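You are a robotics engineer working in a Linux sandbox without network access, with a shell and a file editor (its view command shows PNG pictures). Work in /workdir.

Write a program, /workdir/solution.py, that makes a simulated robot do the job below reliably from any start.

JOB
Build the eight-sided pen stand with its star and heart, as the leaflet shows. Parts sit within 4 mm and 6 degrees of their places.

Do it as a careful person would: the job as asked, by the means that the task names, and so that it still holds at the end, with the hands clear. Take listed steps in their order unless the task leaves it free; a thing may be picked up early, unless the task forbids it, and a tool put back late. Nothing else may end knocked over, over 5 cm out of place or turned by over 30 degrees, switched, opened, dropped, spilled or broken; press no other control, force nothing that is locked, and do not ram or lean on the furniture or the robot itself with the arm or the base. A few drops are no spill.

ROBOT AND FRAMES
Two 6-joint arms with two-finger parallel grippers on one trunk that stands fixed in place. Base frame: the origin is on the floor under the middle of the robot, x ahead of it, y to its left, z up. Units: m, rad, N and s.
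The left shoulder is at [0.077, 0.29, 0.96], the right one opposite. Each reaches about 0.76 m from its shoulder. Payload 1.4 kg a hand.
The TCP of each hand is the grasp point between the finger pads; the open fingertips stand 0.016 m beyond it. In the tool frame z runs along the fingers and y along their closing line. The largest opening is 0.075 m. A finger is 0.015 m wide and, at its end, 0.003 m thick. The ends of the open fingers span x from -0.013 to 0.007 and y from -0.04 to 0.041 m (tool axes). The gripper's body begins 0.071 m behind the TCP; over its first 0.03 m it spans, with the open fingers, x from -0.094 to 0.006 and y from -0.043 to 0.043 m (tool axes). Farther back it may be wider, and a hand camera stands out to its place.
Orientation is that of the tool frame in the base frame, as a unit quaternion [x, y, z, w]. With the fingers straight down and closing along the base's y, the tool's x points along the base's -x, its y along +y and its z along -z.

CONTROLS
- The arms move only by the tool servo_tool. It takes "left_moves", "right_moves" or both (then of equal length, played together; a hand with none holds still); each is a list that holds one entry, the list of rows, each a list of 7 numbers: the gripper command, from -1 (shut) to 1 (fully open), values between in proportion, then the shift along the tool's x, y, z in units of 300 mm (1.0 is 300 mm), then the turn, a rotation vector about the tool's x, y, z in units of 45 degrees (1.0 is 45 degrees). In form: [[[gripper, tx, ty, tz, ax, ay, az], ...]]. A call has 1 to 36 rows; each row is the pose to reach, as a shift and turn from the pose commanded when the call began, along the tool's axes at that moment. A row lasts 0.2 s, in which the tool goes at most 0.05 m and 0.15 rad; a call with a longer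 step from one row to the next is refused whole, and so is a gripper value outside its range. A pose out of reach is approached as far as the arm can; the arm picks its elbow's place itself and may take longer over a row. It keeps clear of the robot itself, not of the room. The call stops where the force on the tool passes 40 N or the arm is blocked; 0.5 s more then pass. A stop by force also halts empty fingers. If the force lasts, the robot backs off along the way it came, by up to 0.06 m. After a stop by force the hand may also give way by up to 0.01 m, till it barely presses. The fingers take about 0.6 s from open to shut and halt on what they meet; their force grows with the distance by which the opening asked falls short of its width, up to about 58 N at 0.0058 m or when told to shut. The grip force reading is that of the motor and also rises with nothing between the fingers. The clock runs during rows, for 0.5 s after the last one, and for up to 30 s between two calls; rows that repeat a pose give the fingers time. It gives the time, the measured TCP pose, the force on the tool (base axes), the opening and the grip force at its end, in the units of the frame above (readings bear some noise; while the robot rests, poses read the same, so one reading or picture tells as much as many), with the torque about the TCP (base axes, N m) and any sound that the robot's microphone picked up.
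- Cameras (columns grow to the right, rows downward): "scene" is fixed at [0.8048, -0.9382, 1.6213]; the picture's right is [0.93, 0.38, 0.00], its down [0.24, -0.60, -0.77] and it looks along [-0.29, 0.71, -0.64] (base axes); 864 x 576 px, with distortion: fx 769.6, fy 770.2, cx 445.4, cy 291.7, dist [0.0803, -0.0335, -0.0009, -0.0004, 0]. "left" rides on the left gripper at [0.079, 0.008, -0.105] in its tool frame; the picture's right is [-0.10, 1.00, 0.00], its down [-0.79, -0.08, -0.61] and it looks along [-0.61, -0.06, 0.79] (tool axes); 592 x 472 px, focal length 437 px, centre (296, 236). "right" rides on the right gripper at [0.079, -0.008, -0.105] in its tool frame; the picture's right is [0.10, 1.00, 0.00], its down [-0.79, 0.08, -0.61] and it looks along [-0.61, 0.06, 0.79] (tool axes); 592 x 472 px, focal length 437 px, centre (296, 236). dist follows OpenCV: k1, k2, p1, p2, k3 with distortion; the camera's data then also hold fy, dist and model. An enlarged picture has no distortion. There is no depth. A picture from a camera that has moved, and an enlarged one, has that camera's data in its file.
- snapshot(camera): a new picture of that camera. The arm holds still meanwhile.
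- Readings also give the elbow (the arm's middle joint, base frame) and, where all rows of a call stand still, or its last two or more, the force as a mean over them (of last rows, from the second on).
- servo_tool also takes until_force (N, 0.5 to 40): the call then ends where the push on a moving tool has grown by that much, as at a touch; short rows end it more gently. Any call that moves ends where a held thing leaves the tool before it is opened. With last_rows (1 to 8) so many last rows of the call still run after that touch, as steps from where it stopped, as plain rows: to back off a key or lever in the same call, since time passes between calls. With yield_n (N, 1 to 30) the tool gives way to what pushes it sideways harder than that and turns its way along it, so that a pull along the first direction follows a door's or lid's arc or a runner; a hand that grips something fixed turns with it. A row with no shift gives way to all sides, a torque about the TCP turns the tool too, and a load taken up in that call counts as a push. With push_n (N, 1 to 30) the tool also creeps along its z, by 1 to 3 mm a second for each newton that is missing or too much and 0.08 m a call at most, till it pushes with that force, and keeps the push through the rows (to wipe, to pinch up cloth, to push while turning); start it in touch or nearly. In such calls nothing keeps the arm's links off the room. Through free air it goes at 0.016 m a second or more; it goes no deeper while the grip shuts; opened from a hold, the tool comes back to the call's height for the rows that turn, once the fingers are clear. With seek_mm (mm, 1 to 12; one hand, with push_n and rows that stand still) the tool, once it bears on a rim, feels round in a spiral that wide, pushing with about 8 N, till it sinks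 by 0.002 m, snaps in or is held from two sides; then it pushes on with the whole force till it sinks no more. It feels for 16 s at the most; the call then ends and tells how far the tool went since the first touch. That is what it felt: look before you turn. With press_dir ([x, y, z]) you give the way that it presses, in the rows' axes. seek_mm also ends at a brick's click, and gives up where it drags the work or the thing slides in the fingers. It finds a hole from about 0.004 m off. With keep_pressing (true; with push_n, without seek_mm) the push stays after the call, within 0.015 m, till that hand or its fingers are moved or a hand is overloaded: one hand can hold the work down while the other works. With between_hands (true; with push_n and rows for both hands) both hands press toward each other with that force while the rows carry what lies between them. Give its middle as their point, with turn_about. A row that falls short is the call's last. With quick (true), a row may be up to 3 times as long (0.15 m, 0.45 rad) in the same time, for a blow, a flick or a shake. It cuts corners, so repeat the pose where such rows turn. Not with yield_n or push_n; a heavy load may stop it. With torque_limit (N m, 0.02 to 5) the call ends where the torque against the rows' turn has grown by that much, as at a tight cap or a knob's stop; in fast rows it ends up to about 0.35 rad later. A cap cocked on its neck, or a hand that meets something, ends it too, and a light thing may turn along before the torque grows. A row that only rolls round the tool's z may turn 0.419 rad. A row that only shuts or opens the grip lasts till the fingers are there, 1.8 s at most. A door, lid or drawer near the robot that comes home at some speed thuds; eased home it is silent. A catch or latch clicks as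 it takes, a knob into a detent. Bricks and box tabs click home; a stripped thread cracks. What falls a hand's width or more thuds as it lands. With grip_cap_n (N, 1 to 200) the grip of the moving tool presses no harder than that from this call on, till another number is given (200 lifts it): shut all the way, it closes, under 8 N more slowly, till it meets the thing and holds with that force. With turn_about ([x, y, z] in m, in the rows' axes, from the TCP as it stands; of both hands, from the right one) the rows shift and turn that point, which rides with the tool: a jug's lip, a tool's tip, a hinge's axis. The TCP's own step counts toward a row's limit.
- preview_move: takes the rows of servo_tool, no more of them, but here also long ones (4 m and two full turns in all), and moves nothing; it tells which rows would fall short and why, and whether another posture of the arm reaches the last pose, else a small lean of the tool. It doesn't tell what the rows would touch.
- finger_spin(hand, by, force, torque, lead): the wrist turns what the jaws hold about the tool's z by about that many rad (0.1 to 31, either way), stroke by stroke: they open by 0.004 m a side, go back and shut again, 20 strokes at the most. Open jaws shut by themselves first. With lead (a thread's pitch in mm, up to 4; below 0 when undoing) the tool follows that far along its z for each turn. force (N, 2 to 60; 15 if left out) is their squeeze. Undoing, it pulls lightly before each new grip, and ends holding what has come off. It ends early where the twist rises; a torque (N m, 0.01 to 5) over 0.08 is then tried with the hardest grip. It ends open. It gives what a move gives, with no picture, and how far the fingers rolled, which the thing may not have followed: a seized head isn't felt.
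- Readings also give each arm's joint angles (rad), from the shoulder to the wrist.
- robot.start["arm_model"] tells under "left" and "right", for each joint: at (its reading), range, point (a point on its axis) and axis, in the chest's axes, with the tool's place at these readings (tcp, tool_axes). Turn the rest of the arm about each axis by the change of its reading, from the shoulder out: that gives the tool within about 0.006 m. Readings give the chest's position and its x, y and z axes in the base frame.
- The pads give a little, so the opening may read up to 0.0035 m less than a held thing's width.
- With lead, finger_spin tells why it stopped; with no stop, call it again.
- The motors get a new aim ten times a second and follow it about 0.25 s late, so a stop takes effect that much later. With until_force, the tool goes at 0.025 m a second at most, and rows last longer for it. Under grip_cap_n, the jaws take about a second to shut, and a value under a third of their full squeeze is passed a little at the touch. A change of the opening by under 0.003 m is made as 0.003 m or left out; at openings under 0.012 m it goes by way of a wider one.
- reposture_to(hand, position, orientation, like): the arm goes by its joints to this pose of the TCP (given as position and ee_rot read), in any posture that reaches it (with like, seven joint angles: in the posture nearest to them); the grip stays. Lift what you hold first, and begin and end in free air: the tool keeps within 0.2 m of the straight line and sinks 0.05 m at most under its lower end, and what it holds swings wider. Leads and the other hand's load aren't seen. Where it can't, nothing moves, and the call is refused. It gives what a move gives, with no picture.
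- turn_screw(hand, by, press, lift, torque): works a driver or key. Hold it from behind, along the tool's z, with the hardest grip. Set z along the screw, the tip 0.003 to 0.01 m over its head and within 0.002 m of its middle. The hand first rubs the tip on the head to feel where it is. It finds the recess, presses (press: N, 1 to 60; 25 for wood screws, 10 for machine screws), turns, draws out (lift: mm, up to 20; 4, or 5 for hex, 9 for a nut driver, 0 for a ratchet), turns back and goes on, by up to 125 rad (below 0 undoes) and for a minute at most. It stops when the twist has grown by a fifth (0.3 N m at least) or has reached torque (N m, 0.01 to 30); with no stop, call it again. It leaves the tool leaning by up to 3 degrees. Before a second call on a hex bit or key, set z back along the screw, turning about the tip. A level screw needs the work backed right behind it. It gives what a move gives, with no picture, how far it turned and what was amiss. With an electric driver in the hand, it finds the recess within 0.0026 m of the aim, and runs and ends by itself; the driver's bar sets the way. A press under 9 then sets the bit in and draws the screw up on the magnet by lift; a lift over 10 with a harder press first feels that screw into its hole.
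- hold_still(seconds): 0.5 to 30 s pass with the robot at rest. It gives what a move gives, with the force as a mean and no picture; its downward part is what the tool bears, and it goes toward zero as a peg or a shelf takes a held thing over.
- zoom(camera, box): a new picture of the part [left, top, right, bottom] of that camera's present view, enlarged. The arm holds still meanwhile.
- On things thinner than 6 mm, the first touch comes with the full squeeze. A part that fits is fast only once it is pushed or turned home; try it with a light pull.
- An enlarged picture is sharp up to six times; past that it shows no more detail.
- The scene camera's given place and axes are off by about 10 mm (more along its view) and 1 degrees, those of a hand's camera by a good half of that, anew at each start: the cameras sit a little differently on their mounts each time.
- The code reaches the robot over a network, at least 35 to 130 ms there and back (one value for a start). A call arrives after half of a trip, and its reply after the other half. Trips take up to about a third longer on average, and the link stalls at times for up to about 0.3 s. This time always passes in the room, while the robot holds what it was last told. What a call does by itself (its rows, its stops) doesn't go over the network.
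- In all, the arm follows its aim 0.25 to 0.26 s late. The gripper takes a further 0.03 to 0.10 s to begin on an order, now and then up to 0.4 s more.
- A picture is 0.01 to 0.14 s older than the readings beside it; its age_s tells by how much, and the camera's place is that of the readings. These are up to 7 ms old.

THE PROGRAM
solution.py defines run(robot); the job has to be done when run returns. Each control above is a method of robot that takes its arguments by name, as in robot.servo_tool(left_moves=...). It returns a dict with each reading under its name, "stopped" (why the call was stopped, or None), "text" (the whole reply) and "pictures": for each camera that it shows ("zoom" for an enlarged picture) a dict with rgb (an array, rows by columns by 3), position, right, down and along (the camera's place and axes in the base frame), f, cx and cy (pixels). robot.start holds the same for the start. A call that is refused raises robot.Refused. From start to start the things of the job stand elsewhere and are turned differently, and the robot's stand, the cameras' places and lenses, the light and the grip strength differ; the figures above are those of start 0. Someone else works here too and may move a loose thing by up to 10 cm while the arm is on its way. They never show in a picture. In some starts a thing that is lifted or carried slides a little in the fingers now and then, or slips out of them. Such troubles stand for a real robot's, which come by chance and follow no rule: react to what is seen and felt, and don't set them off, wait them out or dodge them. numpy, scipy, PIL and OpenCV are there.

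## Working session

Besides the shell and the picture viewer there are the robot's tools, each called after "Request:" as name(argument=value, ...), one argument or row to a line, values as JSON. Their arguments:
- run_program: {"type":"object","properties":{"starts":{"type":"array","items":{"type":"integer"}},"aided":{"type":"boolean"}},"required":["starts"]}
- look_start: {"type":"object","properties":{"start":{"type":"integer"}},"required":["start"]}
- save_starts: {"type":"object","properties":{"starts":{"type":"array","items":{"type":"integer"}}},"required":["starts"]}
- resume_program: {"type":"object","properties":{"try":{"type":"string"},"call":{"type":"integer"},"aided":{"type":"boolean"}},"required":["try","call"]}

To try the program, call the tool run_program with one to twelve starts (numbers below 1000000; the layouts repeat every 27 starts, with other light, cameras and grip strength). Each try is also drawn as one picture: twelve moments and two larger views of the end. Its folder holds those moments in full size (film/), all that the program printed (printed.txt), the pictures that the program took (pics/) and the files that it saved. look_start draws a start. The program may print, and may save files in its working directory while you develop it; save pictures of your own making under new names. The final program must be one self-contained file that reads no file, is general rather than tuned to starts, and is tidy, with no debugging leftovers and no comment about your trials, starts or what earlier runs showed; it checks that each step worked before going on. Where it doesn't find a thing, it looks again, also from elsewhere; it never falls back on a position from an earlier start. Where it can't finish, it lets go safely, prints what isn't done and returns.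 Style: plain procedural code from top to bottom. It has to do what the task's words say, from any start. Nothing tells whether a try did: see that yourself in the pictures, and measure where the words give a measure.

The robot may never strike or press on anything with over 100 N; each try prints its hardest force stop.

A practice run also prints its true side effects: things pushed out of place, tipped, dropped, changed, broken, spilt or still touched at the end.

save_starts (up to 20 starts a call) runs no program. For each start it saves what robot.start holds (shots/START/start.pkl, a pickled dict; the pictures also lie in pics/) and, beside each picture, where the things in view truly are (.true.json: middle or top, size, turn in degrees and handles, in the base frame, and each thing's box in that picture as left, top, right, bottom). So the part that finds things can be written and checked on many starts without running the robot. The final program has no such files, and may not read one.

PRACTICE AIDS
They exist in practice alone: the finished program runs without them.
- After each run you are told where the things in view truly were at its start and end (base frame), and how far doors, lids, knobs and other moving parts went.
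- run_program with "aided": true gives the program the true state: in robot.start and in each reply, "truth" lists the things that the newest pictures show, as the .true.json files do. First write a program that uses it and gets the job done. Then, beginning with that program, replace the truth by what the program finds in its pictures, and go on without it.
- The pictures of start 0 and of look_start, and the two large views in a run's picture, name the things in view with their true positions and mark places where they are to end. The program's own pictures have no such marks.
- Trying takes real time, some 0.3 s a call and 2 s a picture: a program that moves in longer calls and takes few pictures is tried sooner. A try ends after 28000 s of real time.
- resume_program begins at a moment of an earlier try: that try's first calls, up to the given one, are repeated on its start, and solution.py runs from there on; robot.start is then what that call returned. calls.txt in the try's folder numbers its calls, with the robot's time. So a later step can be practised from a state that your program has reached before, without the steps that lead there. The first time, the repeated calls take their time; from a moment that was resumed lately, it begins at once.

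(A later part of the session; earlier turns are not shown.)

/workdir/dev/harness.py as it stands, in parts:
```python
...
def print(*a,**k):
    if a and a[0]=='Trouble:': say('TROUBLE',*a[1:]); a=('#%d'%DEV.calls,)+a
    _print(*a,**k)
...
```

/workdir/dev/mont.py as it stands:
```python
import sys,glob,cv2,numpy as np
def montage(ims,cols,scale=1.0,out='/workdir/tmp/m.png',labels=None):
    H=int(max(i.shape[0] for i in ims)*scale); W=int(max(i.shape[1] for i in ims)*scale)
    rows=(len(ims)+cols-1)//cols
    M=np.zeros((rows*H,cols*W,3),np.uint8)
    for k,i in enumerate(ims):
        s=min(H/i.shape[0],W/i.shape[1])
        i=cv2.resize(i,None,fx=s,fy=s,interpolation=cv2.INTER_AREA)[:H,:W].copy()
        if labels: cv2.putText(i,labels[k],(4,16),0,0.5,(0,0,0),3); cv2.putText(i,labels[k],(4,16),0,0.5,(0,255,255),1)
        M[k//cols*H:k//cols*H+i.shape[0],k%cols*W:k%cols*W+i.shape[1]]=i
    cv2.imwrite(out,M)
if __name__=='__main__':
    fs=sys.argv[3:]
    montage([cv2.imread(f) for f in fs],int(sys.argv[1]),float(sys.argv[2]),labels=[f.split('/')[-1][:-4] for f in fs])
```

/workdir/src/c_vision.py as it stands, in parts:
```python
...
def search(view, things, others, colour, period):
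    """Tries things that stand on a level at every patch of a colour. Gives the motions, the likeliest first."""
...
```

```bash
cd /workdir && cat > dev/taps.py <<'E'
import sys,re
for r in sys.argv[1:]:
    step=None; out=[]; cur=[]
    for l in open(r+'/log.txt'):
        if '=====' in l: step=l.split()[2]; print(r[5:],'step',step); cur=[]
        if 'offset' in l and step not in('2','11','1'):
            n=int(l.split()[0][1:]); v=[float(x) for x in re.search(r'offset \[(.*?)\]',l).group(1).split()]
            cur.append((n,v,prev_measure))
            if len(cur)>=4 and not any(c[2] for c in cur[-3:]) and cur[-4][2]:
                print('   #%d '%n+' > '.join('%5.1f %5.1f %5.1f'%tuple(c[1]) for c in cur[-4:]),'hov',sum(c[2] for c in cur),'OK' if v[2]<-2.5 else ''); cur=[]
        prev_measure='measure' in l
        if 'confirm' in l or 'TROUBLE' in l: print('  ',l.strip()[:130])
E
python3 dev/taps.py runs/021_start1
```

```text
021_start1 step 0
021_start1 step 1
021_start1 step 2
   #90   confirm liner [84.1 72.4 81.3] (-0.3 0.8 -1.6 | -0.6 0.1 0.8)
021_start1 step 3
   #114  -5.9  -0.7   7.2 >  -4.2  -0.7  -1.8 >  -4.7   2.5  -2.0 >  -0.2  -0.9  -9.5 hov 2 OK
   #119   confirm stave 1 [89.7 91.5 92.5] (-0.3 -0.3 0.3 | 0.0 0.1 -0.1)
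021_start1 step 4
   #140  -5.1   0.5   6.5 >  -4.2   0.7  -1.0 >  -3.6  -2.4  -1.1 >  -3.1   0.6  -0.8 hov 1 
   #154  -1.1   1.3  10.5 >  -3.1   1.2  -1.7 >  -2.6  -1.9  -1.6 >  -2.1   1.1  -1.6 hov 3 
   #165  -4.9  -0.9   9.0 >  -3.5  -0.3  -1.7 >  -3.5  -3.3  -1.7 >  -3.2  -0.6  -2.0 hov 2 
   #173  -5.5   1.1   6.2 >  -3.1   0.9  -1.8 >  -2.6  -2.0  -2.3 >  -2.4   0.5  -2.1 hov 1 
   #187  -5.5   1.8   6.2 >  -2.9   2.1  -0.9 >  -2.6  -0.5  -0.9 >  -1.8   1.9  -0.9 hov 3 
   #195  -4.9  -1.6   9.2 >  -3.6  -1.3  -1.7 >  -3.5  -4.2  -2.1 >  -0.3  -1.0  -3.8 hov 1 OK
   #200   confirm stave 2 [87.9 89.9 89.8] (-0.2 0.3 0.0 | -0.3 0.2 -0.6)
021_start1 step 5
   #241  -5.2  -0.5   5.7 >  -4.4  -0.8  -1.5 >  -4.6   1.7  -1.6 >  -3.2  -0.6  -1.5 hov 2 
   #255  -4.1  -1.6   9.5 >  -3.8  -2.0  -1.3 >  -3.4   0.7  -1.6 >  -3.0  -1.2  -1.7 hov 3 
   #269  -4.2   1.7  12.7 >  -3.3   0.9  -0.9 >  -2.9   3.0  -1.7 >   0.4   0.5  -1.8 hov 3 
   #277  -4.3  -0.8  10.4 >  -3.5  -0.7  -1.4 >  -3.8   1.7  -1.5 >  -2.8  -0.7  -1.6 hov 1 
   #285  -4.9  -2.7   9.2 >  -3.5  -3.1  -0.0 >  -3.6  -0.3  -0.4 >  -1.9  -3.1  -0.3 hov 1 
   #296  -6.3   1.9   8.7 >  -3.4   1.0  -1.5 >  -3.6   3.4  -1.7 >  -2.4   0.9  -1.6 hov 2 
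   #304  -4.4  -1.9  11.1 >  -3.7  -2.3  -0.4 >  -3.5   0.4  -0.1 >  -2.4  -2.1  -0.4 hov 1 
   #312  -4.0   0.1  11.6 >  -3.5  -1.0  -1.6 >  -3.2   2.0  -1.6 >  -3.0  -1.0  -1.7 hov 1 
   #326  -2.7  -2.8  13.0 >  -3.2  -3.6  -0.4 >  -2.8  -1.0  -0.2 >  -1.7  -3.5  -0.1 hov 3 
   #337  -5.4   2.4  10.9 >  -3.3   2.2  -0.4 >  -3.5   4.8  -0.7 >  -2.5   2.4  -0.2 hov 2 
   #338 TROUBLE the plain part does not go into its hole
   #360  -1.9   0.1  13.6 >   0.5  -0.4   4.4 >  -1.4   2.5   1.0 >  -0.6  -0.8  -7.2 hov 3 OK
   #365   confirm stave 4 [85.3 89.3 94. ] (-0.1 -0.1 0.5 | 0.3 0.0 -0.1)
021_start1 step 6
   #386  -3.8   0.6   6.3 >  -3.7   1.1  -1.5 >  -3.8  -1.4  -1.5 >   0.4   0.8  -2.6 hov 1 OK
   #391   confirm stave 7 [89.3 92.  93.8] (0.6 0.5 0.6 | -0.0 -0.2 -0.3)
021_start1 step 7
   #430  -2.4  -0.2  10.8 >  -3.4  -0.0  -1.9 >  -3.6   1.9  -2.2 >   1.1   0.2  -1.9 hov 1 
   #438  -4.4  -1.7  10.7 >  -2.7  -2.0  -0.5 >  -2.9   0.5  -0.3 >  -0.0  -0.6  -9.1 hov 1 OK
   #443   confirm stave 0 [94.2 87.3 85.2] (-0.1 0.2 -0.0 | -2.1 -0.2 -0.1)
021_start1 step 8
   #467  -3.0   1.4   7.0 >  -2.9   1.1  -0.8 >  -2.1  -1.4  -1.1 >  -2.1   1.0  -1.9 hov 2 
   #475  -4.4   1.8   8.3 >  -1.8   2.7  -0.7 >  -1.8  -0.1  -1.0 >  -1.0   2.5  -0.7 hov 1 
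   #483  -3.1  -0.5  12.1 >  -2.6   0.7  -2.4 >  -2.0  -2.2  -3.2 >  -0.7   0.5  -8.3 hov 1 OK
   #488   confirm stave 3 [92.6 89.8 89.3] (-0.2 0.4 -0.2 | -0.4 -0.1 -0.2)
021_start1 step 9
   #532  -4.6  -0.1   4.6 >  -4.0  -0.2  -0.0 >  -4.3   2.5  -0.1 >  -2.0   0.2   0.3 hov 3 
   #540  -4.1  -1.4  10.2 >  -1.7  -1.6  -1.7 >  -1.4   1.4  -1.9 >  -0.6  -0.9  -8.5 hov 1 OK
   #545   confirm stave 5 [94.3 96.8 81.2] (0.2 0.1 0.0 | 0.2 0.2 -0.1)
021_start1 step 10
   #565  -2.5   0.5  10.4 >  -1.8   1.9  -0.1 >  -1.7  -1.6  -7.3 >  -0.4   1.4  -8.2 hov 1 OK
   #570   confirm stave 6 [89.8 98.3 96. ] (0.1 0.5 0.5 | -0.2 -0.1 0.0)
021_start1 step 11
   #619   confirm rim [93.9 86.6 84.9] (-1.4 -0.6 -0.4 | -0.4 -0.0 0.0)
021_start1 step 12
   #647  -1.8   3.1  13.0 >  -2.3   1.8   0.3 >  -2.7   1.7  -0.4 >  -0.3   0.7  -6.8 hov 3 OK
   #652   confirm star [91.9 95.5 74.7] (0.1 -0.7 -0.1 | -0.8 -1.7 -0.1)
021_start1 step 13
   #678  -2.7   4.5   5.9 >  -0.3   1.7   1.6 >  -2.3   0.5   1.4 >  -0.5   0.1  -6.5 hov 3 OK
   #683   confirm heart [92.7 95.7 74. ] (0.1 0.5 0.4 | 0.2 0.2 -0.2)
```

```bash
cd /workdir && python3 dev/mont.py 2 0.8 runs/021_start4/v0054_1_refit.jpg runs/021_start5/v0195_5_refit.jpg runs/021_start5/v0069_1_refit.jpg runs/021_start5/v0116_2_refit.jpg; python3 dev/taps.py runs/021_start2 | tail -32; grep -n "refit" runs/021_start[125]/log.txt | awk '{print $4,$5,$7}' | sort | awk '{k=$1" "$2; a[k]=a[k]" "$3} END{for(k in a) print k, a[k]}' | cut -c1-400
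```

```text
   #470  -6.4   0.0   3.6 >  -5.8   0.1  -1.8 >  -5.3  -2.3  -1.7 >  -2.8   0.2  -1.8 hov 2 
   #478  -6.4   1.2   8.3 >  -3.2   2.8  -0.3 >  -3.2   0.2  -0.5 >  -2.2   2.3  -0.6 hov 1 
   #486  -4.9  -0.0   9.0 >  -3.8   0.9  -2.0 >  -3.7  -1.7  -1.8 >  -3.1   0.7  -2.0 hov 1 
   #497  -5.7   1.5   5.2 >  -3.0   2.3  -1.0 >  -2.7  -0.4  -1.1 >  -2.5   2.0  -1.7 hov 2 
   #505  -4.8   3.1   8.1 >  -3.4   3.2  -0.8 >  -3.4   0.7  -0.6 >  -2.8   3.1  -1.0 hov 1 
   #513  -5.9  -0.6   5.7 >  -5.3   0.2  -2.2 >  -5.0  -2.6  -2.1 >  -4.7   0.1  -2.4 hov 1 
   #521  -5.2   2.9   7.6 >  -2.3   2.8  -0.4 >  -2.3   0.6  -0.7 >  -2.1   3.2  -0.9 hov 1 
   #532  -6.1  -0.0   6.5 >  -4.0   0.2  -2.0 >  -3.8  -2.2  -2.2 >  -3.3  -0.0  -2.5 hov 2 
   #543  -5.0   3.2   7.8 >  -3.7   3.1  -1.2 >  -3.5   0.2  -0.7 >  -3.1   3.0  -1.6 hov 2 
   #551  -6.2  -2.3   8.4 >  -4.0  -1.4  -2.0 >  -4.2  -3.1  -1.9 >  -3.9  -0.9  -2.4 hov 1 
   #552 TROUBLE the green part does not go into its hole
   #568  -4.9   0.6   3.9 >  -2.8   1.4  -0.8 >  -2.4  -1.0  -1.1 >  -1.7   1.5  -1.4 hov 1 
   #576  -3.8   1.6   7.1 >  -2.4   2.3  -0.1 >  -2.7  -0.1  -0.4 >   1.4   2.3  -0.6 hov 1 
   #584  -5.5   0.2   4.4 >  -2.5   1.2  -1.5 >  -2.2  -2.1  -3.2 >  -0.6   0.8  -8.6 hov 1 OK
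   #589   confirm stave 3 [95.1 82.9 91.4] (0.2 0.6 -0.2 | -0.4 -0.0 -0.3)
021_start2 step 9
   #633  -4.6  -0.2  10.5 >  -2.2  -0.5  -1.2 >  -2.6   1.9  -1.9 >  -2.2  -0.7  -1.6 hov 3 
   #644  -3.2  -1.3  10.3 >  -2.8  -2.3  -0.3 >  -2.6   0.7  -0.5 >  -0.1  -0.5 -10.2 hov 2 OK
   #649   confirm stave 5 [92.9 96.4 95.4] (-0.1 -0.0 0.2 | 0.1 -0.0 -0.2)
021_start2 step 10
   #669  -5.3   1.9   5.9 >  -1.7   2.6  -0.4 >  -1.9  -0.1  -1.0 >   0.1   2.6   0.0 hov 1 
   #683  -3.6   3.2  10.1 >  -3.1   2.9  -0.3 >  -3.5   0.2  -0.8 >  -1.3   3.0  -0.5 hov 3 
   #697  -2.2   2.0  11.6 >  -3.3   1.8  -0.5 >  -3.1   0.9  -0.8 >   0.4   2.5  -7.8 hov 3 OK
   #702   confirm stave 6 [88.9 93.2 95.3] (-0.4 0.4 0.5 | -0.3 0.0 -0.1)
021_start2 step 11
   #755   confirm rim [95.2 84.3 83.3] (0.9 -0.1 -0.3 | -0.2 0.1 -0.2)
021_start2 step 12
   #777  -4.8   1.8   7.1 >  -1.6   1.1   0.1 >  -2.1  -2.6  -2.3 >  -2.0  -1.2  -5.6 hov 1 OK
   #782   confirm star [93.4 93.2 66. ] (-0.3 -0.2 -0.8 | -0.7 -3.3 0.0)
021_start2 step 13
   #805  -5.5   1.9  12.2 >  -5.2   0.9   3.5 >  -4.5  -1.9   0.8 >  -0.9   1.2  -5.7 hov 2 OK
   #810   confirm heart [89.  94.7 71.5] (0.1 0.4 0.2 | 0.1 0.1 -0.1)
base False  (0.0
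rim True  (-0.0 (-0.0 (-0.0 (-0.0 (-0.0 (-0.0 (-0.0 (-0.0 (-0.0 (-0.0 (-0.1 (-0.8 (-6.2 (0.0 (0.0 (0.0 (0.0 (0.0 (0.0 (0.1 (0.2 (1.4 (3.6
liner True  (-0.0 (-0.2 (-0.3 (-0.6 (-0.7 (-0.9 (-7.2 (0.0 (0.0 (0.0 (0.0 (0.1 (0.1 (0.1 (0.2 (0.3 (0.8 (1.3
holder False  (0.0 (0.0 (0.0 (0.0 (0.0 (0.0 (0.0 (0.0
holder True  (-0.0 (-0.0 (-0.0 (-0.0 (-0.0 (-0.0 (-0.0 (-0.0 (-0.1 (-0.1 (-0.1 (-0.1 (-0.1 (-0.1 (-0.2 (-0.2 (-0.2 (-0.2 (-0.2 (-0.2 (-0.2 (-0.2 (-0.3 (-0.3 (-0.3 (-0.3 (-0.3 (-0.3 (-1.9 (0.0 (0.0 (0.0 (0.0 (0.0 (0.0 (0.0 (0.0 (0.0 (0.0 (0.0 (0.0 (0.1 (0.1 (0.1 (0.1 (0.1 (6.4 (7.3 (8.5
base True  (-0.0 (-0.0 (-0.0 (-0.0 (-0.0 (-0.0 (-0.0 (-0.0 (-0.0 (-0.0 (-0.0 (-0.0 (-0.0 (-0.0 (-0.0 (-0.0 (-0.0 (-0.0 (-0.0 (-0.0 (-0.0 (-0.0 (-0.0 (-0.0 (-0.0 (-0.0 (-0.0 (-0.0 (-0.1 (-0.1 (-0.1 (-0.1 (-0.1 (-0.1 (-0.1 (-0.1 (-0.1 (-0.1 (-0.1 (-0.2 (-0.2 (-0.4 (-0.7 (-0.9 (-1.0 (-10.4 (-2.5 (-7.7 (0.0 (0.0 (0.0 (0.0 (0.0 (0.0 (0.0 (0.0 (0.0 (0.0 (0.0 (0.0 (0.0 (0.0 (0.0 (0.0 (0.0 (0.0 (1.0 (1.2 
```

View /workdir/tmp/m.png

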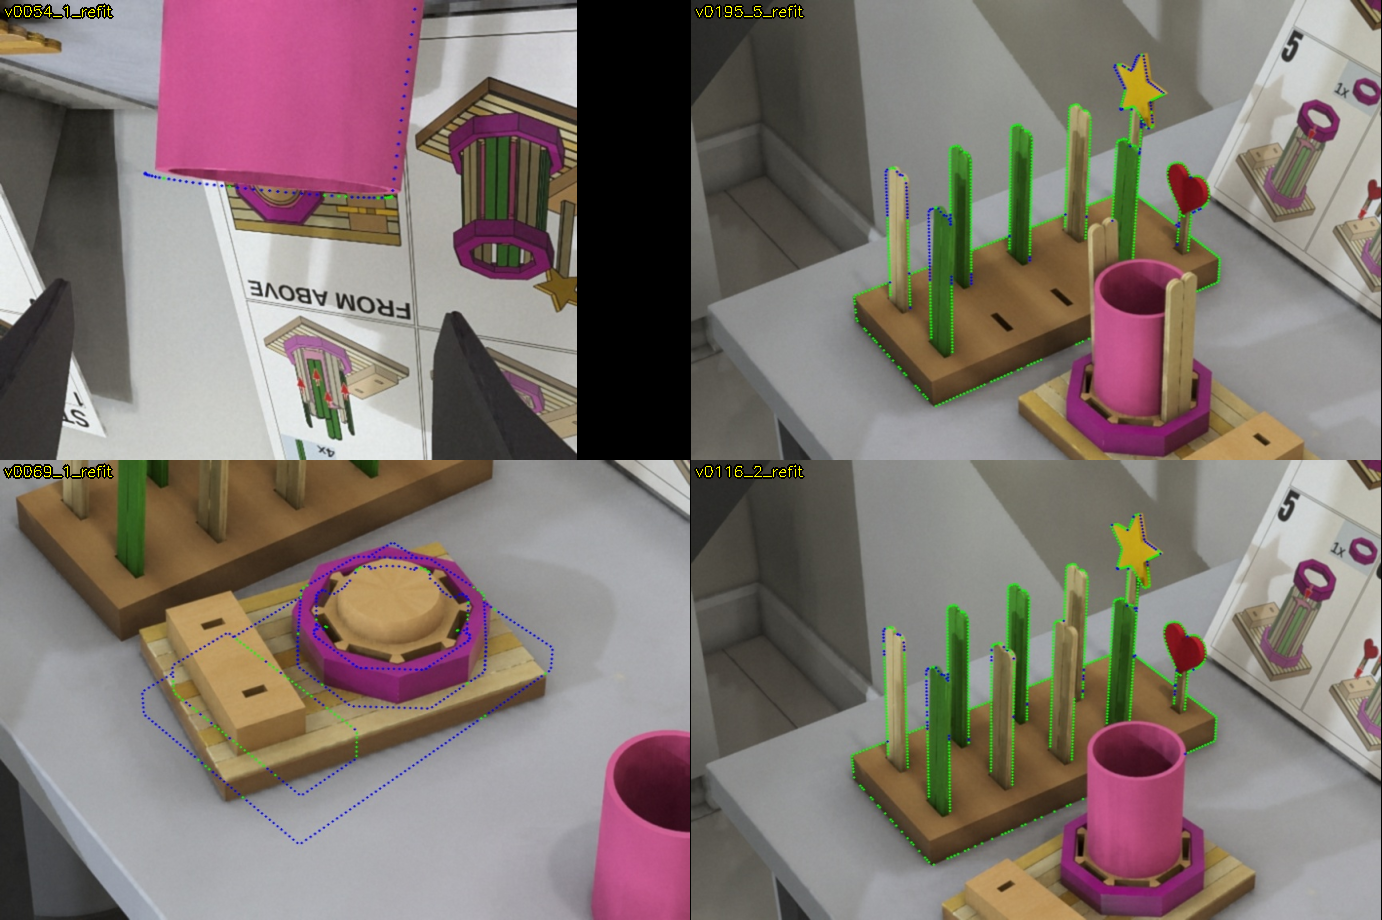

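```bash
cd /workdir && grep -h "refit right\|pinch liner\|pinch rim\|pinch base" runs/021_start*/log.txt runs/018_start3/log.txt | cut -c1-130; grep -h -A1 "pinch \(liner\|rim\)" runs/021_start*/log.txt | grep measure | cut -c1-120;  grep -h -A1 "pinch \(sta\|heart\)" runs/021_start[12]/log.txt | grep "measure" | cut -c1-100
```

```text
#42   refit right liner True 0.62 (-0.6 1.2 -0.0 | -0.0 -0.0 -0.9)
#46   pinch liner  tilt 45 off -1 width 0.0554 (1.8 -0.6 1.1 | -0.0 -0.1 0.1)
#62   pinch base  tilt 35 off 0 width 0.0476 (-1.2 0.7 -0.2 | -0.0 -0.4 -0.0)
#71   refit right liner True 0.62 (-7.2 -4.8 -0.0 | -0.0 -0.0 -2.0)
#74   pinch liner  tilt 45 off -2 width 0.055 (-0.1 -0.6 0.2 | 0.1 -0.4 0.3)
#577   refit right rim True 0.62 (-6.2 0.8 -0.0 | 0.0 0.0 0.0)
#580   pinch rim  tilt 45 off 11 width 0.0121 (-1.0 -0.5 1.1 | 0.1 -0.2 -0.1)
#46   pinch base  tilt 35 off 0 width 0.0477 (-1.0 -0.3 -1.0 | -0.2 -0.1 0.2)
#55   refit right liner True 0.52 (0.8 1.8 -0.0 | -0.0 -0.0 -0.3)
#58   pinch liner  tilt 45 off -1 width 0.0555 (4.8 -2.1 0.3 | 0.4 0.3 0.0)
#709   refit right rim True 0.80 (1.4 3.4 0.0 | -0.0 -0.0 -0.5)
#713   pinch rim  tilt 45 off -6 width 0.0122 (-5.7 -0.6 1.3 | -0.1 -1.1 -0.1)
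#45   pinch base  tilt 55 off 61 width 0.0476 (0.4 -1.6 0.3 | 0.1 -0.3 -0.0)
#54   refit right liner False 0.44 (0.0 0.0 0.0 | -0.0 -0.0 0.0)
#62   refit right liner False 0.46 (0.0 0.0 0.0 | 0.0 -0.0 -0.0)
#70   refit right liner False 0.33 (-0.0 0.0 0.0 | -0.0 0.0 0.0)
#78   refit right liner False 0.39 (0.0 -0.0 0.0 | -0.0 -0.0 0.0)
#42   refit right rim True 0.73 (-0.8 2.9 -0.0 | 0.0 0.0 -0.1)
#46   pinch rim  tilt 50 off 13 width 0.0122 (-4.9 -0.5 1.2 | 0.1 -0.9 -0.5)
#64   pinch base  tilt 35 off -0 width 0.0478 (-2.1 1.8 -0.8 | -0.2 -0.6 0.1)
#80   pinch base  tilt 35 off 0 width 0.0471 (-1.2 0.5 -0.3 | 0.0 -0.3 0.2)
#89   refit right liner True 0.93 (1.3 3.9 -0.0 | 0.0 0.0 5.6)
#93   pinch liner  tilt 45 off 5 width 0.0553 (-0.1 2.0 0.7 | -0.4 -0.4 -0.1)
#45   pinch base  tilt 35 off 0 width 0.0479 (-2.7 -1.5 0.1 | 0.2 -0.6 0.3)
#58   pinch base  tilt 35 off -0 width 0.0468 (-2.5 -0.2 0.1 | 0.1 -0.7 0.0)
#67   refit right liner True 0.71 (1.3 1.5 0.0 | -0.0 -0.0 0.3)
#71   pinch liner  tilt 45 off 0 width 0.0552 (4.7 1.1 4.0 | -0.3 0.1 -0.2)
#78   measure  [85.8 69.6 72.9] change (6.9 3.3 0.1 | -0.4 0.1 -0.0) base (-0.0 -0.0 at (6.3 2.6 41.0 | -0.5 0.6 -0.2)
#584   measure  [91.8 85.  80.5] change (3.7 -1.3 -3.0 | -0.8 0.4 0.3) base (0.0 -0.1  at (2.1 -1.4 33.2 | -0.9 1.2 0.5)
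#62   measure  [88.7 77.6 94.3] change (-0.7 -2.5 -2.4 | 0.1 -0.1 0.0) base (0.0 0.0 0 at (-2.7 -4.3 36.3 | -0.1 0.3 -0.
#717   measure  [95.  85.4 70.7] change (4.6 -1.9 -1.4 | -0.7 0.3 0.0) base (0.0 -0.1  at (2.9 -0.3 36.4 | -1.0 0.6 0.2)
#97   measure  [84.5 72.4 68.4] change (-0.7 -3.0 0.4 | 0.3 -0.2 -0.0) base (0.0 -0.0  at (-0.9 -4.0 41.8 | 0.2 0.0 0.1)
#104   measure  [91.6 90.4 81.6] change (-1.7 -1.8 -1.5 | -0.1 0.4 -0.1) base (0.0 0.0 0 at (-6.0 19
#133   measure  [85.5 91.4 91.7] change (-2.5 -3.8 -0.9 | -0.0 0.0 -0.9) base (0.0 -0.1  at (-6.0 -2
#231   measure  [83.6 93.1 73.2] change (-1.2 -1.4 -1.1 | -0.1 0.3 -0.2) base (-0.0 0.0  at (-5.1 20
#379   measure  [90.6 93.7 88.6] change (-4.7 -4.1 -2.1 | -0.1 0.1 -0.6) base (0.0 0.1 - at (-6.9 -2
#423   measure  [96.1 82.2 88.1] change (-1.2 -1.0 -0.6 | -0.2 0.4 -0.2) base (0.0 -0.1  at (-3.0 20
#457   measure  [85.3 87.3 93.9] change (-3.4 -3.2 -1.8 | 0.1 -0.0 -0.6) base (0.0 -0.0  at (-5.9 -2
#519   measure  [95.1 91.  90.3] change (-1.8 -1.1 0.0 | 0.1 0.2 -0.2) base (0.0 -0.0  at (-6.0 20.6
#558   measure  [90.4 89.5 93.9] change (-5.8 -3.7 -3.8 | -0.2 0.3 -0.3) base (-0.0 -0.0 at (-7.8 -2
#634   measure  [91.2 93.2 69.4] change (-6.4 -1.9 -3.3 | -0.4 -0.0 -0.1) base (-0.0 -0.0 at (-8.5 -
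#665   measure  [92.2 89.3 70. ] change (-7.1 -0.0 -3.3 | -0.1 0.0 -0.1) base (0.0 0.1 0 at (-8.6 -2
#93   measure  [90.3 87.8 84.8] change (-1.0 0.2 -1.0 | 0.0 0.4 -0.5) base (0.0 -0.0  at (-5.4 21.9 
#177   measure  [86.8 88.8 93.5] change (-2.0 -0.9 -2.3 | 0.4 0.2 -0.4) base (0.0 -0.1  at (-7.3 -21
#279   measure  [94.1 93.8 80.5] change (-1.0 -0.3 -1.3 | -0.0 0.4 -0.3) base (-0.0 0.0  at (-6.3 19
#337   measure  [93.7 93.7 92.7] change (-2.3 -1.3 -1.3 | 0.4 0.2 -0.5) base (0.0 0.0 0 at (-5.7 -24
#413   measure  [96.9 80.3 77.8] change (-1.2 -0.1 -1.5 | -0.1 0.3 -0.3) base (0.0 0.0 - at (-5.2 20
#460   measure  [95.5 79.7 89.5] change (-2.0 -1.7 -1.0 | -0.1 0.1 -0.8) base (0.1 0.0 - at (-6.6 -2
#620   measure  [93.8 94.8 91.1] change (-1.5 0.1 -2.0 | -0.1 0.4 -0.5) base (-0.0 -0.0 at (-4.0 21.
#662   measure  [91.  93.  80.5] change (-2.2 -1.4 -2.3 | 0.1 0.3 -0.0) base (-0.0 -0.1 at (-6.0 -20
#770   measure  [94.1 91.3 71.7] change (-4.1 -1.3 -2.3 | -0.0 0.1 -0.3) base (0.0 0.1 0 at (-5.7 -2
#795   measure  [88.4 91.1 67.8] change (-3.8 0.2 -2.1 | 0.1 0.3 -0.1) base (-0.0 -0.1 at (-6.1 -21.
```

```bash
cd /workdir && sed -n '/===== 11/,/===== 13/p' runs/021_start2/log.txt | cut -c1-170 | grep -v TRUTH;  grep -h "SLIDE\|ASIDE\|slid\|pinch base" -A1 runs/021_start5/log.txt | cut -c1-120 | head -40
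```

```text
#702 ===== 11 the rim is on 1187s
#705   refit scene base True 0.94 (0.0 0.0 0.0 | -0.0 0.0 -0.0)
#706   refit scene rim True 0.96 (-0.0 -0.0 0.0 | -0.0 0.0 0.0)
#709   refit right rim True 0.80 (1.4 3.4 0.0 | -0.0 -0.0 -0.5)
#713   pinch rim  tilt 45 off -6 width 0.0122 (-5.7 -0.6 1.3 | -0.1 -1.1 -0.1)
#717   measure  [95.  85.4 70.7] change (4.6 -1.9 -1.4 | -0.7 0.3 0.0) base (0.0 -0.1  at (2.9 -0.3 36.4 | -1.0 0.6 0.2)
#721   measure  [93.4 84.4 68.4] change (-0.3 0.2 0.7 | -0.1 -0.1 -0.0) base (0.0 0.0 0 at (-0.7 1.4 20.0 | -0.1 0.1 0.2)
#721     offset [-0.7  1.4 20. ] F [-0.3 -1.  -0.3]
#722     offset [ 3.8  1.5 10.8] F [0.8 0.4 2.2]
#725   measure  [93.2 86.5 73.9] change (-0.1 -0.6 0.2 | -0.1 -0.1 -0.0) base (-0.0 -0.1 at (5.7 1.4 11.6 | 0.3 -1.4 -0.2)
#725     offset [ 5.7  1.4 11.6] F [ 1.2 -0.2  1.5]
#728   measure  [93.5 86.4 80.1] change (0.0 -0.4 -0.2 | -0.1 0.0 -0.0) base (0.0 0.0 0 at (5.4 1.3 11.4 | 0.2 -1.4 -0.1)
#728     offset [ 5.4  1.3 11.4] F [3.4 2.7 0.8]
#733   measure  [94.3 84.7 71.3] change (-0.5 1.7 0.2 | -0.1 0.2 -0.0) base (-0.0 0.0  at (0.1 1.3 21.4 | -0.2 0.1 -0.1)
#733     offset [ 0.1  1.3 21.4] F [-0.3  0.1 -0.3]
#734     offset [ 3.9  1.4 11. ] F [0.9 2.1 3.2]
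#737   measure  [94.1 85.5 80.1] change (0.5 -1.4 -0.3 | -0.1 0.1 -0.0) base (0.0 -0.0  at (4.7 -1.0 11.6 | 0.3 -1.5 -0.2)
#737     offset [ 4.7 -1.  11.6] F [5.1 4.2 1.2]
#740   measure  [93.5 83.9 73.9] change (-0.2 -0.3 -0.2 | -0.0 0.1 -0.0) base (-0.0 0.0  at (4.7 0.2 11.5 | 0.2 -1.3 -0.1)
#740     offset [ 4.7  0.2 11.5] F [5.4 4.1 1. ]
#744   measure  [94.5 84.7 63.1] change (-0.2 1.0 0.6 | -0.1 -0.1 -0.0) base (0.0 -0.0  at (-0.8 0.8 19.7 | -0.2 0.0 -0.0)
#744     offset [-0.8  0.8 19.7] F [-1.7 -1.1 -1.4]
#745     offset [ 3.1  0.5 10.3] F [0.3 1.  2.1]
#748   measure  [93.9 84.4 87.8] change (0.1 -0.7 -0.6 | 0.0 -0.1 -0.0) base (-0.0 -0.0 at (-0.4 -1.2 1.9 | 0.1 -0.0 -0.1)
#748     offset [-0.4 -1.2  1.9] F [ 3.6  2.  -0.9]
#748     offset [-0.4 -1.2  1.9] F [ 3.6  2.  -0.9]
#751   measure  [95.2 79.1 86.8] change (0.3 -0.5 1.0 | -0.0 -0.1 -0.0) base (-0.0 -0.0 at (1.0 -0.0 0.2 | 0.3 -0.5 -0.0)
#751     offset [ 1.  -0.   0.2] F [ 0.4 -1.1  0.6]
#751     offset [ 1.  -0.   0.2] F [ 0.4 -1.1  0.6]
#751     offset [ 1.  -0.   0.2] F [ 0.4 -1.1  0.6]
#751     offset [ 1.  -0.   0.2] F [ 0.4 -1.1  0.6]
#755   confirm rim [95.2 84.3 83.3] (0.9 -0.1 -0.3 | -0.2 0.1 -0.2)
#757 ===== 12 the star is in 1304s
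#758   refit scene base True 0.96 (-0.0 0.0 0.0 | -0.0 0.0 -0.0)
#759   refit scene holder True 0.65 (-0.1 -0.1 0.0 | -0.0 0.0 0.0)
#762   refit scene holder True 0.64 (-0.0 0.0 0.0 | -0.0 0.0 0.0)
#765   pinch star  tilt 35 off -17 width 0.0048 (1.8 -0.0 1.3 | 0.1 0.2 0.2)
#770   measure  [94.1 91.3 71.7] change (-4.1 -1.3 -2.3 | -0.0 0.1 -0.3) base (0.0 0.1 0 at (-5.7 -22.1 16.0 | 0.3 0.4 0.1)
#774   measure  [93.5 93.3 68.8] change (-0.3 -0.2 -0.5 | -0.0 0.2 -0.0) base (-0.0 -0.0 at (-4.8 1.8 7.1 | 3.4 10.6 0.3)
#774     offset [-4.8  1.8  7.1] F [ 6.3 -6.1  1.3]
#775     offset [-1.6  1.1  0.1] F [ 4.  -2.8  1.3]
#776     offset [-2.1 -2.6 -2.3] F [-6.4  5.8 -0.8]
#777     offset [-2.  -1.2 -5.6] F [ 4.  -3.1  1. ]
#778     offset [ -1.8  -2.3 -15.7] F [ 3.9 -3.2  0.9]
#782   confirm star [93.4 93.2 66. ] (-0.3 -0.2 -0.8 | -0.7 -3.3 0.0)
#782 ===== 13 the heart is in 1361s
#38 ASIDE rim
#39   refit scene rim True 0.98 (-0.0 0.0 -0.0 | -0.0 0.0 0.0)
--
#57 SLIDE base 27
#60   refit scene base True 0.88 (-0.0 0.1 0.0 | -0.0 0.0 -0.0)
#64   pinch base  tilt 35 off -0 width 0.0478 (-2.1 1.8 -0.8 | -0.2 -0.6 0.1)
#67   slid (0.0 0.0 0.0 | -0.0 -0.0 0.0)
#69   refit scene base False 0.26 (0.0 0.0 0.0 | 0.0 0.0 -0.0)
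--
#73 SLIDE base 6
#76   refit scene base True 0.71 (0.0 0.0 0.0 | 0.0 0.0 0.0)
#80   pinch base  tilt 35 off 0 width 0.0471 (-1.2 0.5 -0.3 | 0.0 -0.3 0.2)
#83   slid (0.0 0.0 -0.0 | 0.0 0.0 -0.0)
#85   refit scene base True 0.82 (-2.5 1.7 -0.0 | -0.0 0.0 -0.6)
--
#179 SLIDE stave 2 22
#182   refit scene base True 0.89 (0.0 -0.0 0.0 | -0.0 0.0 0.0)
--
#191   slid (-0.9 -2.5 -0.0 | 0.0 -0.0 -3.8)
#194   refit scene base True 0.91 (0.0 0.0 -0.0 | 0.0 -0.0 0.0)
```

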